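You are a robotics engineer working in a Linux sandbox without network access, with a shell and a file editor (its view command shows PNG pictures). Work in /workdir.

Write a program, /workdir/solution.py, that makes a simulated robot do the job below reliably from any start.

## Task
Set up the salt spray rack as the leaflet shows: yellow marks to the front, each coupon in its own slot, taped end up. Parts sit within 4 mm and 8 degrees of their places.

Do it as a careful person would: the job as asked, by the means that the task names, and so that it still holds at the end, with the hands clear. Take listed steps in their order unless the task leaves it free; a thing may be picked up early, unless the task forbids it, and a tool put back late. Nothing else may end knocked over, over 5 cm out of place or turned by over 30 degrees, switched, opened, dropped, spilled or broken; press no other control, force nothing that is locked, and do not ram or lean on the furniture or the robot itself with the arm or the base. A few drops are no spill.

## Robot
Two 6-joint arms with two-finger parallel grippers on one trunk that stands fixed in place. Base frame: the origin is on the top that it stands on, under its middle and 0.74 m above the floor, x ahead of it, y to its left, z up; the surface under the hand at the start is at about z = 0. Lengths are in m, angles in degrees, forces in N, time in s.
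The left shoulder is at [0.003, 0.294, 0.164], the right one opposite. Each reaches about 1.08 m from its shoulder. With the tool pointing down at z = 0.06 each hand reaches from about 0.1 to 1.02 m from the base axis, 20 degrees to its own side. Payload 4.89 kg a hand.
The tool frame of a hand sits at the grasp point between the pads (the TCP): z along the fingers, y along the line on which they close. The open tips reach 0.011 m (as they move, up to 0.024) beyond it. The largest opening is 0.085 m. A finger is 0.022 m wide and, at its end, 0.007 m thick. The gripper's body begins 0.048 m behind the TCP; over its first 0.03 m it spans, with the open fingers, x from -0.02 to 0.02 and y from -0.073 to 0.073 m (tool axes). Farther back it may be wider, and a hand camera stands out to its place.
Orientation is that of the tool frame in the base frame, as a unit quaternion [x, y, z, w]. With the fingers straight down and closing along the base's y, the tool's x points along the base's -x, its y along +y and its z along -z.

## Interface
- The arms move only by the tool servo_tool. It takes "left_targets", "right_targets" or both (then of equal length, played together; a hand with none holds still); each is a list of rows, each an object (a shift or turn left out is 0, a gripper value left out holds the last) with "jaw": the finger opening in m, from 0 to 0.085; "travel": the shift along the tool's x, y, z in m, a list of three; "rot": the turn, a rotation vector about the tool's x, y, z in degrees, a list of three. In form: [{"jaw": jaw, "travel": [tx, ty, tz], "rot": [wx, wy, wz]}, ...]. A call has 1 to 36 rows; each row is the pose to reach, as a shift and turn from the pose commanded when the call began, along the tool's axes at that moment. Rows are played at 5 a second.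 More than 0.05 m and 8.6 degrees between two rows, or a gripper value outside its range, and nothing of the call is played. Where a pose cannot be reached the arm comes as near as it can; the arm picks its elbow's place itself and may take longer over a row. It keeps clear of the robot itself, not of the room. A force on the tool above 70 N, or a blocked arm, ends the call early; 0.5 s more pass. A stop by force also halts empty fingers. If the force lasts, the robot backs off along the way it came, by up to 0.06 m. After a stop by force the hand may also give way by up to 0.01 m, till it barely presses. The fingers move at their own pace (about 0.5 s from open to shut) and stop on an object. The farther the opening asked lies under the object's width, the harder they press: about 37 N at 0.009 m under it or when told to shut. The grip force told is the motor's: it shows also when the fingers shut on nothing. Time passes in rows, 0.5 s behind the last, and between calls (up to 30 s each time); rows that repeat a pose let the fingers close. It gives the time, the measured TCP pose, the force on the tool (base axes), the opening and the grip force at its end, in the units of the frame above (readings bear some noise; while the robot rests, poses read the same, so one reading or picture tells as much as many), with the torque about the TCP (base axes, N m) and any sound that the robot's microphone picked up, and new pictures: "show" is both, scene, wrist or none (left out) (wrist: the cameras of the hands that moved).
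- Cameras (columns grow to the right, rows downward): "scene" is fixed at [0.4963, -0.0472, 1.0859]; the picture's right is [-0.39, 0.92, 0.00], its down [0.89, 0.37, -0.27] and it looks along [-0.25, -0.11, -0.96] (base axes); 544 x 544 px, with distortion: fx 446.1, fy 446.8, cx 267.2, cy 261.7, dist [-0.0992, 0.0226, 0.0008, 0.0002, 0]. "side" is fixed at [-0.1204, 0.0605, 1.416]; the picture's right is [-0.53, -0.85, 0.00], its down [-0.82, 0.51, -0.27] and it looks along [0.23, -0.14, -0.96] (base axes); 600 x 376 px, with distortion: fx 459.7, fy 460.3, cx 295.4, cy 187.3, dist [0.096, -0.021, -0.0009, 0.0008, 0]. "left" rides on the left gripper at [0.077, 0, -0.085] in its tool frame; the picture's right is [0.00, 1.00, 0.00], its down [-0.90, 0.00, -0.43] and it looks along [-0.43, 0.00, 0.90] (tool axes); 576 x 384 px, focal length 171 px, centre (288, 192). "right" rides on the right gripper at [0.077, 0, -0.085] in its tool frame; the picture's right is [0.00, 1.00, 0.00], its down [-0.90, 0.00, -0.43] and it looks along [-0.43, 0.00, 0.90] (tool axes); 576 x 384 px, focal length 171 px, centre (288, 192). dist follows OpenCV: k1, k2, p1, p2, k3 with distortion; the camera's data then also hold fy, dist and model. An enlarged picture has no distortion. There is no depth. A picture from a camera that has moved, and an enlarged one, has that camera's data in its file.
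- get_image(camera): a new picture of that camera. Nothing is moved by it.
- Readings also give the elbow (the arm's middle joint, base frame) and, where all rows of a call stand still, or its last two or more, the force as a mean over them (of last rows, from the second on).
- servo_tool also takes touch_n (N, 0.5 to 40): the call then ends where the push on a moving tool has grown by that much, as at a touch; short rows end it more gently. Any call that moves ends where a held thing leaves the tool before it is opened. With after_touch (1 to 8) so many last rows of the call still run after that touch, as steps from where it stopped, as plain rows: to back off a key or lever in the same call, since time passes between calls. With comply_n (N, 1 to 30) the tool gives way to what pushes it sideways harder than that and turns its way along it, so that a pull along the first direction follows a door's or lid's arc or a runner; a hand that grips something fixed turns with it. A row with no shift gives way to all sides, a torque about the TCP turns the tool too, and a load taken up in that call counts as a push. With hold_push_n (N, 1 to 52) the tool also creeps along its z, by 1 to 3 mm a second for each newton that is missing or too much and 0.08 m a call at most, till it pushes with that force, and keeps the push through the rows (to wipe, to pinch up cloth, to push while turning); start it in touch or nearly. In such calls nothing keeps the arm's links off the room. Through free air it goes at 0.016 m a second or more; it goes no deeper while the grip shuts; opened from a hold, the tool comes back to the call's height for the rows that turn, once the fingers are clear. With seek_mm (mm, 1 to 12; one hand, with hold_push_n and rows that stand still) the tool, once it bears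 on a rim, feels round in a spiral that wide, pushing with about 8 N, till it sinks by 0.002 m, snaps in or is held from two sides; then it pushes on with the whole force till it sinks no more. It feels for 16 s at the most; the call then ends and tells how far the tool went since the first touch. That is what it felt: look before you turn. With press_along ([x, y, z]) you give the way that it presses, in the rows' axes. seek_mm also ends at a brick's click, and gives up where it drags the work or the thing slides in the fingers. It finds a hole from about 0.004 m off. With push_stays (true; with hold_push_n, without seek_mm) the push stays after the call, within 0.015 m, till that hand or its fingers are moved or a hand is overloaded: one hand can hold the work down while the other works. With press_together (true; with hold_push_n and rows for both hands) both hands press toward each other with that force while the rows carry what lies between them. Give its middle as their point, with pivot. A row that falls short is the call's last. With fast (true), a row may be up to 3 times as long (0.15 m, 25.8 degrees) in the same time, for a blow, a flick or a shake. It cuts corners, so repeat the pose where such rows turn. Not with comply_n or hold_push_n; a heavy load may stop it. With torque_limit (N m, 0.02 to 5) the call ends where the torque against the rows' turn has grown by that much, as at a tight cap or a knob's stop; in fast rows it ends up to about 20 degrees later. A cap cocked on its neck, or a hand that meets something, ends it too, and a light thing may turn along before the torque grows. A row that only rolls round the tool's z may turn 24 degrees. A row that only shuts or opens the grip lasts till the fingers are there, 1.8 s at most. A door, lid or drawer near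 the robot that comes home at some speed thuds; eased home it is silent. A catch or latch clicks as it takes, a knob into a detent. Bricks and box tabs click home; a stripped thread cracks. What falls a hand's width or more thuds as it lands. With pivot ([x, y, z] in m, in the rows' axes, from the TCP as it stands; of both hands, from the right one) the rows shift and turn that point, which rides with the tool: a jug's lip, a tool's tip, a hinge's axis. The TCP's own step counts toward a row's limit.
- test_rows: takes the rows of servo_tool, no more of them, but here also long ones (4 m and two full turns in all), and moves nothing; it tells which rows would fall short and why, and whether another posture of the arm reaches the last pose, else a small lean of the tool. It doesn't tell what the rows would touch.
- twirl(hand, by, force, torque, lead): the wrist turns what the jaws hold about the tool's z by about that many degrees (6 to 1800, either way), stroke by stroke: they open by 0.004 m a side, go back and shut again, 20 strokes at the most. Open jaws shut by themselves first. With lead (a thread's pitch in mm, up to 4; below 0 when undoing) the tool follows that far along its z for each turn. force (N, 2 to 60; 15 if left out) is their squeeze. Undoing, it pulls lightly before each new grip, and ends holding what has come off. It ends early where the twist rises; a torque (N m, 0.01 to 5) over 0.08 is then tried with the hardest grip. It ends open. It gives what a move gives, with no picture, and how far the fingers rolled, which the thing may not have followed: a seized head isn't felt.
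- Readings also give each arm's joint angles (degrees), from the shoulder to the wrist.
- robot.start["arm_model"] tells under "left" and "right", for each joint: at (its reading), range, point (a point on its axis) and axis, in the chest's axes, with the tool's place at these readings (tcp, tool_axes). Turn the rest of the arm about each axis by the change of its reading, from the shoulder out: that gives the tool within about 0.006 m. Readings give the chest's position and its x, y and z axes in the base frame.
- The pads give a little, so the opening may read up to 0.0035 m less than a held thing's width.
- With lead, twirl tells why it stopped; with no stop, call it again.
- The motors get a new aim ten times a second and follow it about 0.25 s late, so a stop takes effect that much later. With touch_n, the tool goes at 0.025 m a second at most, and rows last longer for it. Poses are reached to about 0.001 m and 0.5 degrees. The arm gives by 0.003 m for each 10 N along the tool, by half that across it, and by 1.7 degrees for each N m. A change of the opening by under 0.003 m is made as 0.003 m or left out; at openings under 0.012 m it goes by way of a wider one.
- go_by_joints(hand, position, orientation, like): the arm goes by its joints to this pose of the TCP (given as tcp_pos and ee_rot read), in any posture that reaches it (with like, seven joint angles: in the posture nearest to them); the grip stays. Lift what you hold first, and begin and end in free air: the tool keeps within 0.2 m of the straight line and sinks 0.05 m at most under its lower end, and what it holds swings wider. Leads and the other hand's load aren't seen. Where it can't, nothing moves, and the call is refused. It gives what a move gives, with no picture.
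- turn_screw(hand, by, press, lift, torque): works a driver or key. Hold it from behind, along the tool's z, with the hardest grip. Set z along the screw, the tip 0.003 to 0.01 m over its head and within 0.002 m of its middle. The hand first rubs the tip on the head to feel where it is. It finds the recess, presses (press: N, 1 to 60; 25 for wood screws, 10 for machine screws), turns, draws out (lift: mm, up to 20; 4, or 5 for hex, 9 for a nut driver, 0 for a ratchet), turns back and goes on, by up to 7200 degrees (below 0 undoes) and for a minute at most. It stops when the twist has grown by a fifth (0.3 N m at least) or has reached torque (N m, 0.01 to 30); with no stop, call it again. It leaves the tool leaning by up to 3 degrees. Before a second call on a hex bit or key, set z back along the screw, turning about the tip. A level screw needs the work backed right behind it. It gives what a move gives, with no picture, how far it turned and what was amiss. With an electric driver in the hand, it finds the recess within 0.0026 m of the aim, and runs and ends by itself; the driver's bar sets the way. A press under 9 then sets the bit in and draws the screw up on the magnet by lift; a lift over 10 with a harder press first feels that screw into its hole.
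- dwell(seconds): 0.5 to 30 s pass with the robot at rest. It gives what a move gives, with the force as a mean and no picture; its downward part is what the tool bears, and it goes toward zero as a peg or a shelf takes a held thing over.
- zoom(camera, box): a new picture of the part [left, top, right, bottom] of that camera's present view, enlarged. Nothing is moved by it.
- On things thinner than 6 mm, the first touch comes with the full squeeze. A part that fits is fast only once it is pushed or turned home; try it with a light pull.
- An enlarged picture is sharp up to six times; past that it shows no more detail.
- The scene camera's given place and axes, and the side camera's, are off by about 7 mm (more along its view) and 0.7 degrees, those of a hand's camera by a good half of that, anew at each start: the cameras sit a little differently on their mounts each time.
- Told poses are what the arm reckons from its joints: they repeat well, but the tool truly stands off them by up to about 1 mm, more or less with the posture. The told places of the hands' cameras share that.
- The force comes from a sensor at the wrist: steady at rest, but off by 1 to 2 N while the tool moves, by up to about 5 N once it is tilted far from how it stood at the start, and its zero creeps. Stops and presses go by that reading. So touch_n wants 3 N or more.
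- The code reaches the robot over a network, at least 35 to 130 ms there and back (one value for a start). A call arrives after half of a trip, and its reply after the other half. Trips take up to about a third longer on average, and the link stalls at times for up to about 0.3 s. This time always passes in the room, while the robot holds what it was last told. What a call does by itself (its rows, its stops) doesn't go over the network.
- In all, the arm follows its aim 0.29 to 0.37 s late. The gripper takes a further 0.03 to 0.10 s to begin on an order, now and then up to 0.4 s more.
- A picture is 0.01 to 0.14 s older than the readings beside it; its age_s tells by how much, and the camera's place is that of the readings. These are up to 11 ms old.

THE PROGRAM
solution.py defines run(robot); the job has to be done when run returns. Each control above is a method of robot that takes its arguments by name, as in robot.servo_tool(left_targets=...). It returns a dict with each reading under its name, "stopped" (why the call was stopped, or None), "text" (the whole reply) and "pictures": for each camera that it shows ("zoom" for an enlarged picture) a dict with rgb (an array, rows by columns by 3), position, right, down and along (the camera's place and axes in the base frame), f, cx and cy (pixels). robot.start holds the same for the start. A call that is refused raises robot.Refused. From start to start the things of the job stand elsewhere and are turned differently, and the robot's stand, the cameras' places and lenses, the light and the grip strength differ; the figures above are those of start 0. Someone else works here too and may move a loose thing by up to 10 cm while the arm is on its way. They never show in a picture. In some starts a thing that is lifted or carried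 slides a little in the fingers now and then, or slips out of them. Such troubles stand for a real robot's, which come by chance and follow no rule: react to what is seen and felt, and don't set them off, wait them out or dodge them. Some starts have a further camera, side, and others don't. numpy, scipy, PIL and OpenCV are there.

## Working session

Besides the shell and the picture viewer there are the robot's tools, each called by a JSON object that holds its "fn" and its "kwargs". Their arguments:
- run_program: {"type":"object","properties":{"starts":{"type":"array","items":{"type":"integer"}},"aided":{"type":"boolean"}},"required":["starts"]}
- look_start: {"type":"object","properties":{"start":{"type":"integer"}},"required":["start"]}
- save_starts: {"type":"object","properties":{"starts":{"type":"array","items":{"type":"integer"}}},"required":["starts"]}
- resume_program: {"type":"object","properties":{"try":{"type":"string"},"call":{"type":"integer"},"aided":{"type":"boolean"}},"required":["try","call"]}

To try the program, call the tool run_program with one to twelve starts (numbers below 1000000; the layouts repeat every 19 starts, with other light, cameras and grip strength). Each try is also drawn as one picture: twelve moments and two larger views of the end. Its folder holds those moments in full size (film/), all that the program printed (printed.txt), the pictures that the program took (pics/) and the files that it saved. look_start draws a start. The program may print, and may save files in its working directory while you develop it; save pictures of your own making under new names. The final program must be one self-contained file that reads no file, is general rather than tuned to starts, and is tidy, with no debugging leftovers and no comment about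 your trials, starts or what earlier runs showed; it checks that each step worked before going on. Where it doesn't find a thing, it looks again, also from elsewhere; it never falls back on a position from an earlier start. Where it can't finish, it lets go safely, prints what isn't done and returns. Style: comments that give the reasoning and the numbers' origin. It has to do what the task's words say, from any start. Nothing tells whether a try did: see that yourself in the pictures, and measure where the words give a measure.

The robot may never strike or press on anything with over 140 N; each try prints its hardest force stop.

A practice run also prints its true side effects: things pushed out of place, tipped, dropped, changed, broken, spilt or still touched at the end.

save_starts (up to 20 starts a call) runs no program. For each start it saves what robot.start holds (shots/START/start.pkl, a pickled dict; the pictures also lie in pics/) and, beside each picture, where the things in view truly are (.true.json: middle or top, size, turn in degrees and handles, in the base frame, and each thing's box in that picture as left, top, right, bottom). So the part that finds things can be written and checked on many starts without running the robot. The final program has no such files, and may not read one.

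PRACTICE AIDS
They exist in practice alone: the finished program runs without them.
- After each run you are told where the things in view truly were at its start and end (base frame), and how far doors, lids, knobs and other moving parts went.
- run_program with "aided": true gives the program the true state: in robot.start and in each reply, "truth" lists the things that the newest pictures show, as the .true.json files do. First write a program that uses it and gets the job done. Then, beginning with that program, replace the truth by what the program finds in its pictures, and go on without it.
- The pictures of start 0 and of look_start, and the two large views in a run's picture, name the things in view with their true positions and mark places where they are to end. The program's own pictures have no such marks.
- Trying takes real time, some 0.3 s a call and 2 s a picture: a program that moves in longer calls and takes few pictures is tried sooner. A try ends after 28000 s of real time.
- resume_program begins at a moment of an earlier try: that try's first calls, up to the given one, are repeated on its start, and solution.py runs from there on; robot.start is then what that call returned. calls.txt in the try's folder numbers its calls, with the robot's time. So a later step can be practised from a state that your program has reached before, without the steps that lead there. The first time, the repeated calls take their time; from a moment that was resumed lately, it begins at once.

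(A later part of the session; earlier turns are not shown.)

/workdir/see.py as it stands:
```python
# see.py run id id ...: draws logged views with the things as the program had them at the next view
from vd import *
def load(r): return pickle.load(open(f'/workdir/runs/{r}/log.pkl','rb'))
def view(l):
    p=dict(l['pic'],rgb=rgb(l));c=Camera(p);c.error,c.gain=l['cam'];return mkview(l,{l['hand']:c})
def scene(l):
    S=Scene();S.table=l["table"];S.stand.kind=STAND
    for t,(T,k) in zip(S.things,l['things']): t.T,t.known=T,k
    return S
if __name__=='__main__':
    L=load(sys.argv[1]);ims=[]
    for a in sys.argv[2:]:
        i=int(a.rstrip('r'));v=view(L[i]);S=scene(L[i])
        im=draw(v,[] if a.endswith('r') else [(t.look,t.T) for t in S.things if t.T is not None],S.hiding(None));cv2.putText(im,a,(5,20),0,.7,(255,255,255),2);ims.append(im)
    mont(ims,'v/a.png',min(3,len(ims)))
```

{"fn": "run_program", "kwargs": {"starts": [3800,3801,3803,3804,3807,3809,3814,3816,3817,5702], "aided": true}}

```text
start 3800: the program ran to its end; ended at 808 s after 457 calls; force stops 0; side effects: none; picture: runs/024_start3800/film.png
truly, at the start (base frame, m): salt rack base middle [0.234, -0.136, 0.017], turned -88.0 degrees; brass test coupon middle [0.189, 0.184, 0.042], turned -54.0 degrees; black test coupon middle [0.086, 0.21, 0.042], turned -54.0 degrees; red test coupon middle [0.237, 0.118, 0.042], turned -54.0 degrees; green test coupon middle [0.182, 0.078, 0.042], turned -54.0 degrees; nickel test coupon middle [0.141, 0.25, 0.042], turned -54.0 degrees; purple test coupon middle [0.134, 0.144, 0.042], turned -54.0 degrees; slotted comb middle [0.26, -0.638, 0.013], turned -72.0 degrees; fog collector middle [0.502, -0.52, 0.038], turned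 -63.0 degrees; fog funnel middle [0.383, -0.165, 0.036], turned 0.0 degrees; slotted comb middle [0.001, -0.135, 0.013], turned -27.0 degrees; fog collector middle [0.24, -0.415, 0.038], turned 141.0 degrees; leaflet middle [0.567, -0.088, 0.133], turned -90.0 degrees; funnel rest middle [0.36, -0.41, 0.017], turned -90.0 degrees
truly, at the end (base frame, m): salt rack base middle [0.234, -0.136, 0.017], turned -88.0 degrees; brass test coupon middle [0.213, -0.093, 0.058], turned -88.0 degrees; black test coupon middle [0.242, -0.091, 0.058], turned -88.0 degrees; red test coupon middle [0.272, -0.09, 0.058], turned -88.0 degrees; green test coupon middle [0.216, -0.18, 0.058], turned -88.0 degrees; nickel test coupon middle [0.246, -0.179, 0.058], turned -88.0 degrees; purple test coupon middle [0.276, -0.178, 0.058], turned -88.0 degrees; slotted comb middle [0.236, -0.18, 0.031], turned -88.0 degrees; fog collector middle [0.229, -0.011, 0.056], turned 14.0 degrees; fog funnel middle [0.24, -0.261, 0.103], turned -8.0 degrees; slotted comb middle [0.232, -0.092, 0.031], turned -88.0 degrees; fog collector middle [0.24, -0.261, 0.056], turned 144.0 degrees; fog funnel middle [0.229, -0.011, 0.103], turned -102.0 degrees
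The rack is set up.

start 3801: the program ran to its end; ended at 818 s after 462 calls; force stops 0; side effects: none; picture: runs/024_start3801/film.png
truly, at the start (base frame, m): salt rack base middle [0.21, 0.181, 0.017], turned 165.0 degrees; brass test coupon middle [0.36, 0.491, 0.042], turned -92.0 degrees; black test coupon middle [0.295, 0.576, 0.042], turned -92.0 degrees; red test coupon middle [0.356, 0.409, 0.042], turned -92.0 degrees; green test coupon middle [0.288, 0.412, 0.042], turned -92.0 degrees; nickel test coupon middle [0.363, 0.573, 0.042], turned -92.0 degrees; purple test coupon middle [0.292, 0.494, 0.042], turned -92.0 degrees; slotted comb middle [0.448, -0.018, 0.013], turned -99.0 degrees; fog collector middle [0.594, -0.08, 0.038], turned 175.0 degrees; fog funnel middle [0.287, 0.005, 0.036], turned 89.0 degrees; slotted comb middle [0.164, -0.036, 0.013], turned 50.0 degrees; fog collector middle [0.127, -0.172, 0.038], turned 166.0 degrees; fog funnel middle [0.195, -0.283, 0.036], turned 76.0 degrees; leaflet middle [0.566, 0.255, 0.133], turned -95.0 degrees; funnel rest middle [0.41, -0.16, 0.017], turned -90.0 degrees; coupon stand middle [0.326, 0.492, 0.01], turned -92.0 degrees
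truly, at the end (base frame, m): salt rack base middle [0.21, 0.181, 0.017], turned 165.0 degrees; brass test coupon middle [0.257, 0.19, 0.058], turned 165.0 degrees; black test coupon middle [0.25, 0.16, 0.058], turned 165.0 degrees; red test coupon middle [0.243, 0.131, 0.058], turned 165.0 degrees; green test coupon middle [0.173, 0.211, 0.058], turned -15.0 degrees; nickel test coupon middle [0.166, 0.182, 0.058], turned 165.0 degrees; purple test coupon middle [0.158, 0.153, 0.058], turned 165.0 degrees; slotted comb middle [0.253, 0.171, 0.031], turned 165.0 degrees; fog collector middle [0.331, 0.149, 0.056], turned -155.0 degrees; fog funnel middle [0.33, 0.149, 0.103], turned 119.0 degrees; slotted comb middle [0.168, 0.193, 0.031], turned 165.0 degrees; fog collector middle [0.09, 0.212, 0.056], turned 166.0 degrees; fog funnel middle [0.089, 0.212, 0.103], turned 106.0 degrees
The rack is set up.

start 3803: the program ran to its end; ended at 843 s after 485 calls; force stops 0; side effects: none; picture: runs/024_start3803/film.png
truly, at the start (base frame, m): salt rack base middle [0.282, 0.061, 0.017], turned -86.0 degrees; brass test coupon middle [0.304, 0.381, 0.042], turned -93.0 degrees; black test coupon middle [0.241, 0.467, 0.042], turned -93.0 degrees; red test coupon middle [0.3, 0.3, 0.042], turned -93.0 degrees; green test coupon middle [0.232, 0.303, 0.042], turned -93.0 degrees; nickel test coupon middle [0.309, 0.463, 0.042], turned -93.0 degrees; purple test coupon middle [0.236, 0.385, 0.042], turned -93.0 degrees; slotted comb middle [0.422, -0.117, 0.013], turned -2.0 degrees; fog collector middle [0.247, -0.185, 0.038], turned -85.0 degrees; fog funnel middle [0.184, -0.26, 0.036], turned 3.0 degrees; slotted comb middle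 [0.4, -0.425, 0.013], turned 68.0 degrees; fog collector middle [0.298, -0.148, 0.038], turned 175.0 degrees; fog funnel middle [0.427, 0.094, 0.036], turned 2.0 degrees; leaflet middle [0.595, 0.068, 0.133], turned -90.0 degrees; coupon stand middle [0.27, 0.383, 0.01], turned -93.0 degrees; funnel rest middle [0.41, -0.26, 0.017], turned -90.0 degrees
truly, at the end (base frame, m): salt rack base middle [0.282, 0.061, 0.017], turned -86.0 degrees; brass test coupon middle [0.26, 0.104, 0.058], turned -86.0 degrees; black test coupon middle [0.29, 0.105, 0.058], turned 94.0 degrees; red test coupon middle [0.32, 0.108, 0.058], turned -86.0 degrees; green test coupon middle [0.265, 0.016, 0.058], turned -86.0 degrees; nickel test coupon middle [0.295, 0.018, 0.058], turned -86.0 degrees; purple test coupon middle [0.325, 0.019, 0.058], turned -86.0 degrees; slotted comb middle [0.284, 0.017, 0.031], turned -86.0 degrees; fog collector middle [0.274, 0.186, 0.056], turned -66.0 degrees; fog funnel middle [0.29, -0.065, 0.103], turned 2.0 degrees; slotted comb middle [0.279, 0.105, 0.031], turned -86.0 degrees; fog collector middle [0.29, -0.064, 0.056], turned -166.0 degrees; fog funnel middle [0.274, 0.185, 0.103], turned -97.0 degrees; coupon stand middle [0.27, 0.383, 0.01], turned -93.0 degrees
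The rack is set up.

start 3804: the program ran to its end; ended at 836 s after 461 calls; force stops 0; side effects: none; picture: runs/024_start3804/film.png
truly, at the start (base frame, m): salt rack base middle [0.285, 0.154, 0.017], turned -89.0 degrees; brass test coupon middle [0.363, 0.48, 0.042], turned -112.0 degrees; black test coupon middle [0.331, 0.581, 0.042], turned -112.0 degrees; red test coupon middle [0.332, 0.404, 0.042], turned -112.0 degrees; green test coupon middle [0.269, 0.429, 0.042], turned -112.0 degrees; nickel test coupon middle [0.394, 0.556, 0.042], turned -112.0 degrees; purple test coupon middle [0.3, 0.505, 0.042], turned -112.0 degrees; slotted comb middle [0.461, -0.336, 0.013], turned -108.0 degrees; fog collector middle [0.301, -0.043, 0.038], turned 164.0 degrees; fog funnel middle [0.033, -0.165, 0.036], turned 105.0 degrees; slotted comb middle [0.17, -0.124, 0.013], turned -147.0 degrees; fog collector middle [0.138, 0.093, 0.038], turned 13.0 degrees; fog funnel middle [0.449, -0.012, 0.036], turned 121.0 degrees; leaflet middle [0.618, 0.111, 0.133], turned -92.0 degrees; funnel rest middle [0.41, -0.16, 0.017], turned -90.0 degrees; coupon stand middle [0.331, 0.492, 0.01], turned -112.0 degrees
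truly, at the end (base frame, m): salt rack base middle [0.285, 0.154, 0.017], turned -89.0 degrees; brass test coupon middle [0.264, 0.198, 0.058], turned -89.0 degrees; black test coupon middle [0.294, 0.199, 0.058], turned 91.0 degrees; red test coupon middle [0.324, 0.199, 0.058], turned -89.0 degrees; green test coupon middle [0.265, 0.111, 0.058], turned -89.0 degrees; nickel test coupon middle [0.295, 0.111, 0.058], turned -89.0 degrees; purple test coupon middle [0.325, 0.111, 0.058], turned 91.0 degrees; slotted comb middle [0.284, 0.199, 0.031], turned -89.0 degrees; fog collector middle [0.286, 0.03, 0.056], turned -180.0 degrees; fog funnel middle [0.283, 0.279, 0.103], turned 30.0 degrees; slotted comb middle [0.285, 0.111, 0.031], turned -89.0 degrees; fog collector middle [0.283, 0.279, 0.056], turned 14.0 degrees; fog funnel middle [0.286, 0.029, 0.103], turned 136.0 degrees
The rack is set up.

start 3807: the program ran to its end; ended at 961 s after 546 calls; force stops 0; side effects: none; picture: runs/024_start3807/film.png
truly, at the start (base frame, m): salt rack base middle [0.277, -0.037, 0.017], turned -179.0 degrees; brass test coupon middle [0.345, 0.202, 0.042], turned -52.0 degrees; black test coupon middle [0.241, 0.225, 0.042], turned -52.0 degrees; red test coupon middle [0.395, 0.137, 0.042], turned -52.0 degrees; green test coupon middle [0.341, 0.095, 0.042], turned -52.0 degrees; nickel test coupon middle [0.295, 0.267, 0.042], turned -52.0 degrees; purple test coupon middle [0.291, 0.16, 0.042], turned -52.0 degrees; slotted comb middle [0.299, -0.197, 0.013], turned -120.0 degrees; fog collector middle [0.288, -0.446, 0.038], turned 49.0 degrees; fog funnel middle [0.304, -0.549, 0.036], turned 22.0 degrees; slotted comb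 middle [0.048, -0.169, 0.013], turned 177.0 degrees; fog collector middle [0.315, -0.32, 0.038], turned -87.0 degrees; fog funnel middle [0.22, -0.313, 0.036], turned 50.0 degrees; leaflet middle [0.597, -0.091, 0.133], turned -98.0 degrees; funnel rest middle [0.41, -0.36, 0.017], turned -90.0 degrees; coupon stand middle [0.318, 0.181, 0.01], turned -52.0 degrees
truly, at the end (base frame, m): salt rack base middle [0.277, -0.037, 0.017], turned -179.0 degrees; brass test coupon middle [0.321, -0.016, 0.058], turned -178.0 degrees; black test coupon middle [0.322, -0.046, 0.058], turned 2.0 degrees; red test coupon middle [0.322, -0.076, 0.058], turned 2.0 degrees; green test coupon middle [0.233, -0.018, 0.058], turned 1.0 degrees; nickel test coupon middle [0.234, -0.048, 0.058], turned -179.0 degrees; purple test coupon middle [0.234, -0.078, 0.058], turned -179.0 degrees; slotted comb middle [0.321, -0.036, 0.031], turned -178.0 degrees; fog collector middle [0.152, -0.039, 0.056], turned 50.0 degrees; fog funnel middle [0.403, -0.035, 0.103], turned 127.0 degrees; slotted comb middle [0.233, -0.037, 0.031], turned -179.0 degrees; fog collector middle [0.403, -0.034, 0.056], turned -56.0 degrees; fog funnel middle [0.152, -0.038, 0.103], turned -111.0 degrees
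The rack is set up.

start 3809: the program ran to its end; ended at 1083 s after 473 calls; force stops 0; side effects: none; picture: runs/024_start3809/film.png
truly, at the start (base frame, m): salt rack base middle [0.163, 0.013, 0.017], turned 101.0 degrees; brass test coupon middle [0.249, 0.337, 0.042], turned -80.0 degrees; black test coupon middle [0.168, 0.406, 0.042], turned -80.0 degrees; red test coupon middle [0.263, 0.256, 0.042], turned -80.0 degrees; green test coupon middle [0.196, 0.244, 0.042], turned -80.0 degrees; nickel test coupon middle [0.235, 0.417, 0.042], turned -80.0 degrees; purple test coupon middle [0.182, 0.325, 0.042], turned -80.0 degrees; slotted comb middle [0.382, -0.021, 0.013], turned 7.0 degrees; fog collector middle [0.114, -0.306, 0.038], turned 139.0 degrees; fog funnel middle [0.499, -0.202, 0.036], turned -86.0 degrees; slotted comb middle [0.267, -0.384, 0.013], turned 56.0 degrees; fog collector middle [0.344, -0.142, 0.038], turned -38.0 degrees; fog funnel middle [0.356, -0.242, 0.036], turned 51.0 degrees; leaflet middle [0.6, 0.15, 0.133], turned -95.0 degrees; funnel rest middle [0.41, -0.26, 0.017], turned -90.0 degrees; coupon stand middle [0.216, 0.331, 0.01], turned -80.0 degrees
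truly, at the end (base frame, m): salt rack base middle [0.163, 0.013, 0.017], turned 101.0 degrees; brass test coupon middle [0.249, 0.337, 0.042], turned -80.0 degrees; black test coupon middle [0.168, 0.406, 0.042], turned -80.0 degrees; red test coupon middle [0.131, -0.037, 0.058], turned -79.0 degrees; green test coupon middle [0.196, 0.244, 0.042], turned -80.0 degrees; nickel test coupon middle [0.235, 0.417, 0.042], turned -80.0 degrees; purple test coupon middle [0.246, 0.072, 0.011], turned 178.0 degrees; slotted comb middle [0.171, -0.03, 0.031], turned 101.0 degrees; fog collector middle [0.114, -0.306, 0.038], turned 139.0 degrees; fog funnel middle [0.499, -0.202, 0.036], turned -86.0 degrees; slotted comb middle [0.155, 0.056, 0.031], turned 101.0 degrees; fog collector middle [0.344, -0.142, 0.038], turned -38.0 degrees; fog funnel middle [0.356, -0.242, 0.036], turned 51.0 degrees
Trouble: the purple has slipped out.
Trouble: there is no purple that can be taken.
Trouble: there is no purple that can be taken.
Trouble: there is no purple that can be taken.
Trouble: there is no purple that can be taken.
Trouble: there is no purple that can be taken.
Trouble: there is no purple that can be taken.
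Trouble: there is no purple that can be taken.
Trouble: there is no purple that can be taken.
Trouble: there is no purple that can be taken.
Trouble: there is no purple that can be taken.
Trouble: there is no purple that can be taken.
Trouble: there is no purple that can be taken.
Trouble: there is no purple that can be taken.
Not in place: purple, black, nickel, brass, green, collector, collector, funnel, funnel.

start 3814: the program ran to its end; ended at 890 s after 509 calls; force stops 0; side effects: none; picture: runs/024_start3814/film.png
truly, at the start (base frame, m): salt rack base middle [0.152, 0.186, 0.017], turned 4.0 degrees; brass test coupon middle [0.281, 0.452, 0.042], turned -84.0 degrees; black test coupon middle [0.205, 0.526, 0.042], turned -84.0 degrees; red test coupon middle [0.29, 0.37, 0.042], turned -84.0 degrees; green test coupon middle [0.222, 0.363, 0.042], turned -84.0 degrees; nickel test coupon middle [0.273, 0.533, 0.042], turned -84.0 degrees; purple test coupon middle [0.213, 0.445, 0.042], turned -84.0 degrees; slotted comb middle [0.149, -0.162, 0.013], turned -86.0 degrees; fog collector middle [0.233, -0.008, 0.038], turned -62.0 degrees; fog funnel middle [0.313, -0.255, 0.036], turned -74.0 degrees; slotted comb middle [0.379, -0.069, 0.013], turned 45.0 degrees; fog collector middle [0.418, -0.235, 0.038], turned -55.0 degrees; fog funnel middle [0.306, -0.402, 0.036], turned 114.0 degrees; leaflet middle [0.562, 0.089, 0.133], turned -91.0 degrees; funnel rest middle [0.267, -0.202, 0.017], turned -85.0 degrees; coupon stand middle [0.247, 0.448, 0.01], turned -84.0 degrees
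truly, at the end (base frame, m): salt rack base middle [0.152, 0.186, 0.017], turned 4.0 degrees; brass test coupon middle [0.109, 0.164, 0.058], turned 4.0 degrees; black test coupon middle [0.108, 0.194, 0.058], turned 4.0 degrees; red test coupon middle [0.105, 0.224, 0.058], turned -176.0 degrees; green test coupon middle [0.197, 0.17, 0.058], turned -177.0 degrees; nickel test coupon middle [0.194, 0.199, 0.058], turned 3.0 degrees; purple test coupon middle [0.192, 0.229, 0.058], turned -177.0 degrees; slotted comb middle [0.108, 0.184, 0.031], turned 4.0 degrees; fog collector middle [0.277, 0.195, 0.056], turned -57.0 degrees; fog funnel middle [0.277, 0.195, 0.103], turned -14.0 degrees; slotted comb middle [0.195, 0.189, 0.031], turned 3.0 degrees; fog collector middle [0.027, 0.177, 0.056], turned -66.0 degrees; fog funnel middle [0.027, 0.178, 0.103], turned -141.0 degrees
The rack is set up.

start 3816: the program ran to its end; ended at 947 s after 545 calls; force stops 0; side effects: none; picture: runs/024_start3816/film.png
truly, at the start (base frame, m): salt rack base middle [0.365, -0.048, 0.017], turned -86.0 degrees; brass test coupon middle [0.203, 0.221, 0.042], turned -69.0 degrees; black test coupon middle [0.111, 0.273, 0.042], turned -69.0 degrees; red test coupon middle [0.232, 0.144, 0.042], turned -69.0 degrees; green test coupon middle [0.169, 0.12, 0.042], turned -69.0 degrees; nickel test coupon middle [0.175, 0.297, 0.042], turned -69.0 degrees; purple test coupon middle [0.14, 0.197, 0.042], turned -69.0 degrees; slotted comb middle [0.288, -0.344, 0.013], turned -166.0 degrees; fog collector middle [0.485, -0.331, 0.038], turned -124.0 degrees; fog funnel middle [0.403, -0.565, 0.036], turned 163.0 degrees; slotted comb middle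 [0.078, -0.117, 0.013], turned -142.0 degrees; fog collector middle [0.184, -0.416, 0.038], turned 0.0 degrees; fog funnel middle [0.507, -0.45, 0.036], turned -8.0 degrees; leaflet middle [0.591, -0.049, 0.133], turned -83.0 degrees; funnel rest middle [0.41, -0.36, 0.017], turned -90.0 degrees
truly, at the end (base frame, m): salt rack base middle [0.365, -0.048, 0.017], turned -86.0 degrees; brass test coupon middle [0.342, -0.006, 0.058], turned -86.0 degrees; black test coupon middle [0.372, -0.004, 0.058], turned 94.0 degrees; red test coupon middle [0.401, -0.001, 0.058], turned -86.0 degrees; green test coupon middle [0.348, -0.094, 0.058], turned -86.0 degrees; nickel test coupon middle [0.378, -0.091, 0.058], turned 94.0 degrees; purple test coupon middle [0.408, -0.089, 0.058], turned -86.0 degrees; slotted comb middle [0.361, -0.004, 0.031], turned -86.0 degrees; fog collector middle [0.374, -0.173, 0.056], turned -105.0 degrees; fog funnel middle [0.356, 0.076, 0.103], turned -107.0 degrees; slotted comb middle [0.368, -0.092, 0.031], turned -86.0 degrees; fog collector middle [0.356, 0.076, 0.056], turned -86.0 degrees; fog funnel middle [0.374, -0.173, 0.103], turned 36.0 degrees; funnel rest middle [0.41, -0.36, 0.017], turned -90.0 degrees
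The rack is set up.

start 3817: the program ran to its end; ended at 2327 s after 1009 calls; force stops 0; side effects: none; picture: runs/024_start3817/film.png
truly, at the start (base frame, m): salt rack base middle [0.171, 0.245, 0.017], turned 5.0 degrees; brass test coupon middle [0.426, 0.477, 0.042], turned -114.0 degrees; black test coupon middle [0.398, 0.579, 0.042], turned -114.0 degrees; red test coupon middle [0.393, 0.402, 0.042], turned -114.0 degrees; green test coupon middle [0.331, 0.429, 0.042], turned -114.0 degrees; nickel test coupon middle [0.46, 0.551, 0.042], turned -114.0 degrees; purple test coupon middle [0.364, 0.504, 0.042], turned -114.0 degrees; slotted comb middle [0.287, -0.24, 0.013], turned -101.0 degrees; fog collector middle [0.259, -0.01, 0.038], turned -143.0 degrees; fog funnel middle [0.137, 0.074, 0.036], turned -53.0 degrees; slotted comb middle [0.019, -0.116, 0.013], turned 135.0 degrees; fog collector middle [0.272, -0.114, 0.038], turned 41.0 degrees; fog funnel middle [0.315, 0.074, 0.036], turned 10.0 degrees; coupon stand middle [0.395, 0.49, 0.01], turned -114.0 degrees; leaflet middle [0.6, 0.037, 0.133], turned -88.0 degrees; funnel rest middle [0.41, -0.16, 0.017], turned -90.0 degrees
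truly, at the end (base frame, m): salt rack base middle [0.171, 0.245, 0.017], turned 5.0 degrees; brass test coupon middle [0.429, 0.475, 0.041], turned -114.0 degrees; black test coupon middle [0.377, 0.462, 0.022], turned -116.0 degrees; red test coupon middle [0.123, 0.281, 0.058], turned -175.0 degrees; green test coupon middle [0.33, 0.429, 0.042], turned -114.0 degrees; nickel test coupon middle [0.213, 0.259, 0.058], turned 6.0 degrees; purple test coupon middle [0.211, 0.289, 0.058], turned -174.0 degrees; slotted comb middle [0.215, 0.249, 0.031], turned 6.0 degrees; fog collector middle [0.259, -0.01, 0.038], turned -143.0 degrees; fog funnel middle [0.137, 0.074, 0.036], turned -53.0 degrees; slotted comb middle [0.127, 0.241, 0.031], turned 5.0 degrees; fog collector middle [0.272, -0.114, 0.038], turned 41.0 degrees; fog funnel middle [0.315, 0.074, 0.036], turned 10.0 degrees
Trouble: the black does not go in.
Trouble: there is no black that can be taken.
Trouble: there is no black that can be taken.
Trouble: there is no black that can be taken.
Trouble: there is no black that can be taken.
Trouble: there is no black that can be taken.
Trouble: there is no black that can be taken.
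Trouble: there is no black that can be taken.
Trouble: there is no black that can be taken.
Trouble: there is no black that can be taken.
Trouble: there is no black that can be taken.
Trouble: there is no black that can be taken.
Trouble: there is no black that can be taken.
Trouble: there is no black that can be taken.
Trouble: there is no black that can be taken.
Not in place: black, brass, green, collector, collector, funnel, funnel.

start 5702: the program ran to its end; ended at 1508 s after 741 calls; force stops 0; side effects: none; picture: runs/024_start5702/film.png
truly, at the start (base frame, m): salt rack base middle [0.315, 0.004, 0.017], turned -101.0 degrees; brass test coupon middle [0.175, 0.208, 0.042], turned -90.0 degrees; black test coupon middle [0.107, 0.29, 0.042], turned -90.0 degrees; red test coupon middle [0.174, 0.126, 0.042], turned -90.0 degrees; green test coupon middle [0.106, 0.126, 0.042], turned -90.0 degrees; nickel test coupon middle [0.175, 0.29, 0.042], turned -90.0 degrees; purple test coupon middle [0.107, 0.208, 0.042], turned -90.0 degrees; slotted comb middle [0.108, -0.092, 0.013], turned -47.0 degrees; fog collector middle [0.315, -0.482, 0.038], turned -43.0 degrees; fog funnel middle [0.252, -0.285, 0.036], turned 166.0 degrees; slotted comb middle [0.13, -0.279, 0.013], turned -141.0 degrees; fog collector middle [0.523, -0.262, 0.038], turned 70.0 degrees; fog funnel middle [0.456, -0.408, 0.036], turned 35.0 degrees; leaflet middle [0.549, 0.081, 0.133], turned -94.0 degrees; funnel rest middle [0.36, -0.31, 0.017], turned -90.0 degrees
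truly, at the end (base frame, m): salt rack base middle [0.315, 0.004, 0.017], turned -101.0 degrees; brass test coupon middle [0.304, 0.051, 0.058], turned -101.0 degrees; black test coupon middle [0.333, 0.045, 0.058], turned 79.0 degrees; red test coupon middle [0.363, 0.04, 0.058], turned -101.0 degrees; green test coupon middle [0.288, -0.036, 0.058], turned -101.0 degrees; nickel test coupon middle [0.317, -0.041, 0.058], turned -101.0 degrees; purple test coupon middle [0.347, -0.046, 0.058], turned -101.0 degrees; slotted comb middle [0.307, -0.039, 0.031], turned -101.0 degrees; fog collector middle [0.339, 0.127, 0.056], turned 50.0 degrees; fog funnel middle [0.291, -0.118, 0.103], turned 166.0 degrees; slotted comb middle [0.323, 0.047, 0.031], turned -101.0 degrees; fog collector middle [0.291, -0.118, 0.056], turned 104.0 degrees; fog funnel middle [0.532, -0.446, 0.036], turned 91.0 degrees; funnel rest middle [0.36, -0.31, 0.017], turned -90.0 degrees; coupon stand middle [0.14, 0.208, 0.01], turned -90.0 degrees
Trouble: there is no funnel that can be taken.
Trouble: there is no funnel that can be taken.
Trouble: there is no funnel that can be taken.
Trouble: there is no funnel that can be taken.
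Trouble: there is no funnel that can be taken.
Trouble: there is no funnel that can be taken.
Trouble: there is no funnel that can be taken.
Trouble: there is no funnel that can be taken.
Trouble: there is no funnel that can be taken.
Trouble: there is no funnel that can be taken.
Trouble: there is no funnel that can be taken.
Trouble: there is no funnel that can be taken.
Trouble: there is no funnel that can be taken.
Not in place: funnel.
```

```bash
cd /workdir; cat o3.txt | awk '/Not in|Error/' | cut -c1-250; wc -l o3.txt; grep -n -m1 "slipped" runs/024_start3809/log.txt; n=$(grep -n -m1 "slipped" runs/024_start3809/log.txt | cut -d: -f1); sed -n "$((n-8)),$((n+26))p" runs/024_start3809/log.txt | cut -c1-190
```

```text
79 o3.txt
78: 372.6   TROUBLE the purple has slipped out
 336.8  put -> filled 
 336.8  pick purple right cost 1.5 g7 w50 lean 10/10  call 156
 349.1   refit -> purple ok 0.79 [53] [181, 325, 41] tilt 0 yaw 100 ERR [-0.5 -0.2 -0.7] true tilt 0 yaw -80 
 360.3   refit -> purple ok 0.77 [53, 54] [182, 325, 41] tilt 0 yaw -80 ERR [-0.3 -0.2 -0.7] true tilt 0 yaw -80 
 364.9   held 0.69 [55]  [ 0. -0.  0.] [ 0. -0.  0.]  [-0.7  0.1  0.2] true tilt 0 yaw -80
 364.9  put purple  call 174
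 371.2   STOP stopped in row 18 (right hand): the held thing left the tool; the commanded pose is now the measured one call 176
 371.2   HEARD : thud
 372.6   TROUBLE the purple has slipped out
 372.6  recover call 177
 376.9  search purple call 179
 391.4   find -> purple True 0.70 [56, 57, 58] [246, 72, 11] tilt 93 yaw -2 ERR [-0.4 -0.2  0.3] true tilt 94 yaw 178 
 391.4   inspect purple
 412.9    find -> purple True 0.63 [59, 60, 61] [245, 72, 11] tilt 94 yaw 178 ERR [-0.6  0.2  0.1] true tilt 94 yaw 178 
 412.9    refit -> purple ok 0.63 [59, 60, 61] [245, 72, 11] tilt 94 yaw 178 ERR [-0.6  0.2  0.1] true tilt 94 yaw 178 
 412.9   inspect -> True [245, 72, 11] tilt 94 yaw 178 ERR [-0.6  0.2  0.1] true tilt 94 yaw 178 
 412.9  search -> True [245, 72, 11] tilt 94 yaw 178 ERR [-0.6  0.2  0.1] true tilt 94 yaw 178 [4s]
 412.9  detour -> purple None 
 412.9  inspect purple
 426.6   find -> purple True 0.75 [62, 63, 64] [245, 72, 11] tilt 94 yaw 178 ERR [-0.7  0.3  0.3] true tilt 94 yaw 178 
 426.6   refit -> purple ok 0.75 [62, 63, 64] [245, 72, 11] tilt 94 yaw 178 ERR [-0.7  0.3  0.3] true tilt 94 yaw 178 
 426.6  inspect -> True [245, 72, 11] tilt 94 yaw 178 ERR [-0.7  0.3  0.3] true tilt 94 yaw 178 
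 426.6  shove -> SHOVE purple None [4s]
 426.6  TROUBLE there is no purple that can be taken
 426.6  recover call 201
 436.0  search purple call 203
 444.3   find -> purple True 0.54 [65, 66, 67] [245, 72, 11] tilt 94 yaw 178 ERR [-0.7 -0.2  0.4] true tilt 94 yaw 178 
 444.3   inspect purple
 458.3    find -> purple True 0.73 [68, 69, 70] [245, 72, 11] tilt 94 yaw 178 ERR [-0.7  0.3  0.1] true tilt 94 yaw 178 
 458.3    refit -> purple ok 0.73 [68, 69, 70] [245, 72, 11] tilt 94 yaw 178 ERR [-0.7  0.3  0.1] true tilt 94 yaw 178 
 458.3   inspect -> True [245, 72, 11] tilt 94 yaw 178 ERR [-0.7  0.3  0.1] true tilt 94 yaw 178 
 458.3  search -> True [245, 72, 11] tilt 94 yaw 178 ERR [-0.7  0.3  0.1] true tilt 94 yaw 178 [4s]
 458.3  detour -> purple None 
 458.3  inspect purple
 472.7   find -> purple True 0.64 [71, 72, 73] [245, 72, 11] tilt 94 yaw 178 ERR [-0.7  0.2  0.3] true tilt 94 yaw 178 
```

```bash
cd /workdir; n=$(grep -n -m1 "no funnel that" runs/024_start5702/log.txt | cut -d: -f1); sed -n "$((n-28)),$((n+3))p" runs/024_start5702/log.txt | cut -c1-190
```

```text
 739.5   refit -> funnel ok 0.62 [122] [251, -284, 36] tilt 0 yaw -0 ERR [-0.8  0.8 -0.2] true tilt 0 yaw 166 
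 750.4   refit -> funnel ok 0.60 [122, 123] [251, -284, 36] tilt 0 yaw 0 ERR [-0.6  0.6 -0.3] true tilt 0 yaw 166 
 754.8   held 0.59 [124]  [-0.4  0.5  0.4] [-0.3  0.1  0.1]  [-0.3  0.8 -1. ] true tilt 0 yaw 166
 754.8  put funnel  call 433
 759.2   held 0.71 [125]  [-0. -0. -0.] [-0.  0. -0.]  [-0.2  0.6 -0.1] true tilt 0 yaw 166
 759.2   refit -> base ok 0.48 [125, 126] [314, 5, 17] tilt 0 yaw -101 ERR [-0.9  0.5  0. ] true tilt 0 yaw -101 
 763.9   held 0.72 [127]  [ 0.  0. -0.] [ 0. -0. -0.]  [-0.1  0.6 -0.8] true tilt 0 yaw 166
 772.4   insert True short by 7.4 call 445
 775.4   refit -> funnel ok 0.73 [128] [289, -118, 103] tilt 0 yaw -0 ERR [-1.6 -0.  -0.3] true tilt 0 yaw 166 
 775.4   judge True [-0.7  0.1  0.7] 0.1
 775.4  put -> filled 
 775.4  pick funnel right cost 0.8 g10 w56 lean 0/0  call 448
 784.1   GONE ['funnel'] [129]
 784.1   refit -> funnel FAILED 0.00 [130] [455, -408, 36] tilt 0 yaw -1 ERR [-76.9  38.1   0. ] true tilt 180 yaw 91 
 784.1  pick -> REPLAN 
 784.1  search funnel call 453
 794.4   find -> funnel True 0.56 [131, 132, 133] [532, -446, 35] tilt 180 yaw -0 ERR [-0.   0.1 -1.1] true tilt 180 yaw 91 [2s]
 794.4   inspect funnel
 809.7    find -> funnel True 0.55 [134, 135, 136] [532, -446, 35] tilt 180 yaw 0 ERR [ 0.1  0.3 -0.7] true tilt 180 yaw 91 
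 809.7    refit -> funnel ok 0.55 [134, 135, 136] [532, -446, 35] tilt 180 yaw 0 ERR [ 0.1  0.3 -0.7] true tilt 180 yaw 91 
 809.7   inspect -> True [532, -446, 35] tilt 180 yaw 0 ERR [ 0.1  0.3 -0.7] true tilt 180 yaw 91 [2s]
 809.7  search -> True [532, -446, 35] tilt 180 yaw 0 ERR [ 0.1  0.3 -0.7] true tilt 180 yaw 91 [5s]
 809.7  detour -> funnel None 
 809.7  inspect funnel
 822.8   find -> funnel True 0.53 [137, 138, 139] [532, -446, 35] tilt 180 yaw -0 ERR [-0.1  0.3 -0.8] true tilt 180 yaw 91 
 822.8   refit -> funnel ok 0.52 [137, 138, 139] [532, -446, 35] tilt 180 yaw -0 ERR [-0.1  0.3 -0.8] true tilt 180 yaw 91 
 822.8  inspect -> True [532, -446, 35] tilt 180 yaw -0 ERR [-0.1  0.3 -0.8] true tilt 180 yaw 91 [2s]
 822.8  shove -> SHOVE funnel None [7s]
 822.8  TROUBLE there is no funnel that can be taken
 822.8  recover call 472
 836.6  search funnel call 474
 846.7   find -> funnel True 0.58 [140, 141, 142] [532, -446, 35] tilt 180 yaw 0 ERR [-0.3  0.2 -0.8] true tilt 180 yaw 91 [2s]
```

```bash
cd /workdir; n=$(grep -n -m1 "pick black" runs/024_start3817/log.txt | cut -d: -f1); sed -n "$((n)),$((n+75))p" runs/024_start3817/log.txt | cut -c1-150 | sed 's/true tilt/t/; s/  */ /g'
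```

```text
 585.7 pick black left cost 8.5 g5 w50 lean 29/30 DETOUR call 280
 606.6 refit -> black ok 0.56 [85] [398, 580, 44] tilt 3 yaw 66 ERR [0.5 1.2 2.3] t 0 yaw -114 
 618.8 refit -> black ok 0.42 [85, 86] [399, 580, 46] tilt 0 yaw -114 ERR [0.6 0.9 3.6] t 0 yaw -114 
 623.4 held 0.55 [87] [-0.7 -0.5 0.5] [0. 0.5 0.4] [0.1 1. 3.8] t 0 yaw -114
 623.4 put black ASIDE call 299
 626.0 held 0.37 [88] [-0.2 -0.2 0.2] [-0. 0.1 -0.1] [0.3 1.3 3.8] t 0 yaw -114
 631.0 held 0.18 [90] [0. 0. 0.] [-0. -0. 0.] [0.1 1.6 3.5] t 0 yaw -114
 636.9 insert True short by 10.9 call 307
 636.9 held 0.28 [91] [0. 0. 0.] [0. 0. 0.] [-0.2 1.6 3.5] t 0 yaw -114
 650.3 post_witness -> True [0.36, 0.31, 0.14] 
 650.3 anchor stand 0.47 [-0.4 0.1 0.4]
 650.3 held 0.28 [93, 94] [-0. -0. 0.] [-0. 0. -0.] [0.6 1.6 4.2] t 1 yaw -114
 657.7 anchor stand 0.46 [-0.3 0.3 0.1]
 657.7 held 0.20 [95, 96] [-0. 0. 0.] [-0. -0. -0.] [-0.1 1.1 3.3] t 0 yaw -114
 667.7 insert True short by 10.9 call 325
 667.7 anchor stand 0.36 [-2. -1.7 1.3]
 667.7 held 0.21 [97, 98] [ 0.3 -0. -0.3] [-0.4 0.4 -0.1] [0.3 1.4 3.7] t 0 yaw -115
 676.2 anchor stand 0.33 [-1.6 -1.5 1.2]
 676.2 held 0.22 [99, 100] [-0. 0. 0.] [ 0. -0. 0.] [0.2 0.8 3.6] t 1 yaw -115
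 684.9 insert True short by 26.8 call 337
 684.9 anchor stand 0.32 [-2.3 -1. 1.1]
 684.9 held 0.18 [101, 102] [0. 0. 0.] [-0. -0. 0.] [0.5 0.7 3.4] t 1 yaw -115
 693.0 anchor stand 0.30 [-2.1 -0.7 1. ]
 693.0 held 0.21 [103, 104] [0. 0. 0.4] [0.3 1.4 0.1] [0.2 1.1 3.9] t 0 yaw -115
 701.8 insert True short by 26.7 call 349
 701.8 anchor stand 0.29 [-2.5 -1.5 1.2]
 701.8 held 0.16 [105, 106] [-0. 0. 0.] [ 0. -0. -0.] [0.1 1.6 4.2] t 2 yaw -115
 710.3 anchor stand 0.31 [-2.5 -1.3 1.3]
 710.3 held 0.19 [107, 108] [-0. 0. 0.] [0. 0. 0.] [0.3 1. 3.8] t 2 yaw -115
 719.2 insert True short by 26.7 call 361
 719.2 anchor stand 0.30 [-2.4 -1.6 1.2]
 719.2 held 0.23 [109, 110] [-0.6 0.3 0.4] [ 0.2 -0.8 0.2] [-0.6 0.9 3.2] t 2 yaw -115
 727.9 anchor stand 0.29 [-2.3 -1.3 1.1]
 727.9 held 0.21 [111, 112] [ 0. -0. -0.] [-0. -0. -0.] [-0.5 0.7 3.3] t 1 yaw -115
 738.8 insert True short by 10.5 call 373
 738.8 anchor stand 0.34 [-2.7 -2.1 1.7]
 738.8 held 0.20 [113, 114] [-0. 0. 0.] [-0. -0. -0.] [0. 1.3 3.1] t 1 yaw -115
 748.1 anchor stand 0.29 [-2.3 -1.2 1.1]
 748.1 held 0.21 [115, 116] [ 0.1 -0.4 -0.3] [ 0. -0.6 -0.3] [0.1 1.2 4.2] t 1 yaw -115
 757.1 insert True short by 26.7 call 385
 757.1 anchor stand 0.31 [-2.8 -1.3 1.5]
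 757.1 held 0.23 [117, 118] [ 0. 0. -0.] [-0. 0. -0.] [0.3 2. 3.4] t 1 yaw -116
 765.8 anchor stand 0.28 [-2.6 -1. 1.3]
 765.8 held 0.19 [119, 120] [-0. 0. 0.] [0. 0. 0.] [-0.4 1.5 3.5] t 0 yaw -115
 775.2 insert True short by 26.2 call 397
 775.2 anchor stand 0.27 [-3.2 -2.3 1.6]
 775.2 held 0.19 [121, 122] [0.1 0.4 0. ] [-0.1 -0.4 0.2] [-0.6 0.5 3.8] t 1 yaw -116
 784.0 anchor stand 0.24 [-1.7 1.8 -1.5]
 784.0 held 0.19 [123, 124] [ 0.2 -0.5 -0.2] [ 0. 0.2 -0.1] [0.7 1.1 3.7] t 0 yaw -115
 794.8 insert True short by 10.8 call 409
 794.8 anchor stand 0.34 [-2.6 -1.9 1.7]
 794.8 held 0.21 [125, 126] [-0. 0. 0.] [ 0. -0. 0.] [0.5 1.5 3.4] t 1 yaw -115
 804.0 anchor stand 0.26 [-2.3 -1.3 1.1]
 804.0 held 0.18 [127, 128] [-0. 0. 0.] [-0. 0. -0.] [0.1 1.4 3.6] t 1 yaw -116
 813.1 insert True short by 26.8 call 421
 813.1 anchor stand 0.27 [-2.6 -2.1 1.6]
 813.1 held 0.17 [129, 130] [-0.3 0.2 0.1] [0. 0. 0.2] [0.3 1.3 3.4] t 0 yaw -116
 817.9 TROUBLE the black does not go in
 817.9 recover call 424
 817.9 held 0.26 [131] [ 0. -0. -0.] [-0. -0. -0.] [0.3 1.2 4. ] t 1 yaw -116
 817.9 TROUBLE there is nowhere to put it
 821.2 TOUCH True short by 73.1 call 426
 831.0 search stand call 430
 841.6 find -> stand True 0.33 [132, 133, 134] [395, 492, 10] tilt 0 yaw -114 ERR [-0.2 1.8 -0.1] t 0 yaw -114 [3s]
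 841.6 inspect stand
 859.6 find -> stand True 0.33 [135, 136, 137] [396, 492, 10] tilt 0 yaw -114 ERR [ 0.5 1.8 -0.1] t 0 yaw -114 [2s]
 859.6 refit -> stand ok 0.33 [135, 136, 137] [396, 492, 10] tilt 0 yaw -114 ERR [ 0.5 1.8 -0.1] t 0 yaw -114 
 859.6 inspect -> True [396, 492, 10] tilt 0 yaw -114 ERR [ 0.5 1.8 -0.1] t 0 yaw -114 [3s]
 859.6 search -> True [396, 492, 10] tilt 0 yaw -114 ERR [ 0.5 1.8 -0.1] t 0 yaw -114 [7s]
 859.6 search black call 442
 876.7 find -> black True 0.37 [138, 139, 140] [390, 490, 21] tilt 89 yaw -114 ERR [ 0.5 -0.4 -0.7] t 90 yaw -114 
 876.7 inspect black
 891.7 GONE ['brass'] [141, 142, 143]
 891.7 find -> black True 0.32 [141, 142, 143] [391, 490, 24] tilt 90 yaw -114 ERR [1.1 0.4 2.3] t 90 yaw -114 
 891.7 refit -> black ok 0.32 [141, 142, 143] [391, 490, 24] tilt 90 yaw 66 ERR [1.1 0.4 2.4] t 90 yaw -114 
 891.7 inspect -> True [391, 490, 24] tilt 90 yaw 66 ERR [1.1 0.4 2.4] t 90 yaw -114 [2s]
```

```bash
cd /workdir; export OMP_NUM_THREADS=1; python3 see.py 024_start3817 85 86 87r 90r 93r 94r; grep -m1 -A17 "survey ->" runs/024_start3817/log.txt | cut -c1-170
```

```text
 257.6  survey -> table [-0.085, 0.74, -0.525, 0.81] left [-1.7  1.5  0.6  0.1  0.1 -0.2] right [ 0.3  1.8 -5.9 -0.3  0.1  0. ]
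          leaflet True [577, 36, 130] tilt 0 yaw -88
          base True [171, 245, 17] tilt 0 yaw 5 ERR [-0.3  0.2  0. ] true tilt 0 yaw 5
          stand True [395, 491, 10] tilt 0 yaw 66 ERR [-0.   0.6 -0.1] true tilt 0 yaw -114
          rest True [409, -161, 17] tilt 0 yaw 90
          comb True [286, -241, 13] tilt 0 yaw -101 ERR [-1.1 -1.1  0.2] true tilt 0 yaw -101
          comb True [18, -116, 13] tilt 0 yaw 135 ERR [-0.8 -0.3  0.2] true tilt 0 yaw 135
          funnel True [314, 75, 36] tilt 0 yaw 0 ERR [-0.5  0.8  0. ] true tilt 0 yaw 10
          funnel True [136, 74, 36] tilt 0 yaw -4 ERR [-0.9  0.5  0. ] true tilt 0 yaw -53
          collector True [271, -114, 37] tilt 0 yaw 1 ERR [-1.  -0.5 -0.8] true tilt 0 yaw 41
          collector True [258, -10, 37] tilt 0 yaw 0 ERR [-1.3 -0.1 -0.8] true tilt 0 yaw -143
          red True [393, 402, 42] tilt 0 yaw 66 ERR [-0.3 -0.2 -0.2] true tilt 0 yaw -114
          purple True [364, 505, 42] tilt 1 yaw 66 ERR [0.1 0.6 0.2] true tilt 0 yaw -114
          black True [398, 580, 42] tilt 1 yaw 66 ERR [-0.1  1.  -0. ] true tilt 0 yaw -114
          nickel True [459, 552, 42] tilt 1 yaw 66 ERR [-0.7  0.6 -0.4] true tilt 0 yaw -114
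          brass True [426, 476, 42] tilt 0 yaw 66 ERR [-0.1 -0.6 -0.3] true tilt 0 yaw -114
          green True [331, 430, 42] tilt 0 yaw 66 ERR [-0.3  0.8  0.4] true tilt 0 yaw -114 [116s]
 257.6  pick comb right cost 2.2 g3 w58 lean 0/0  call 91
```

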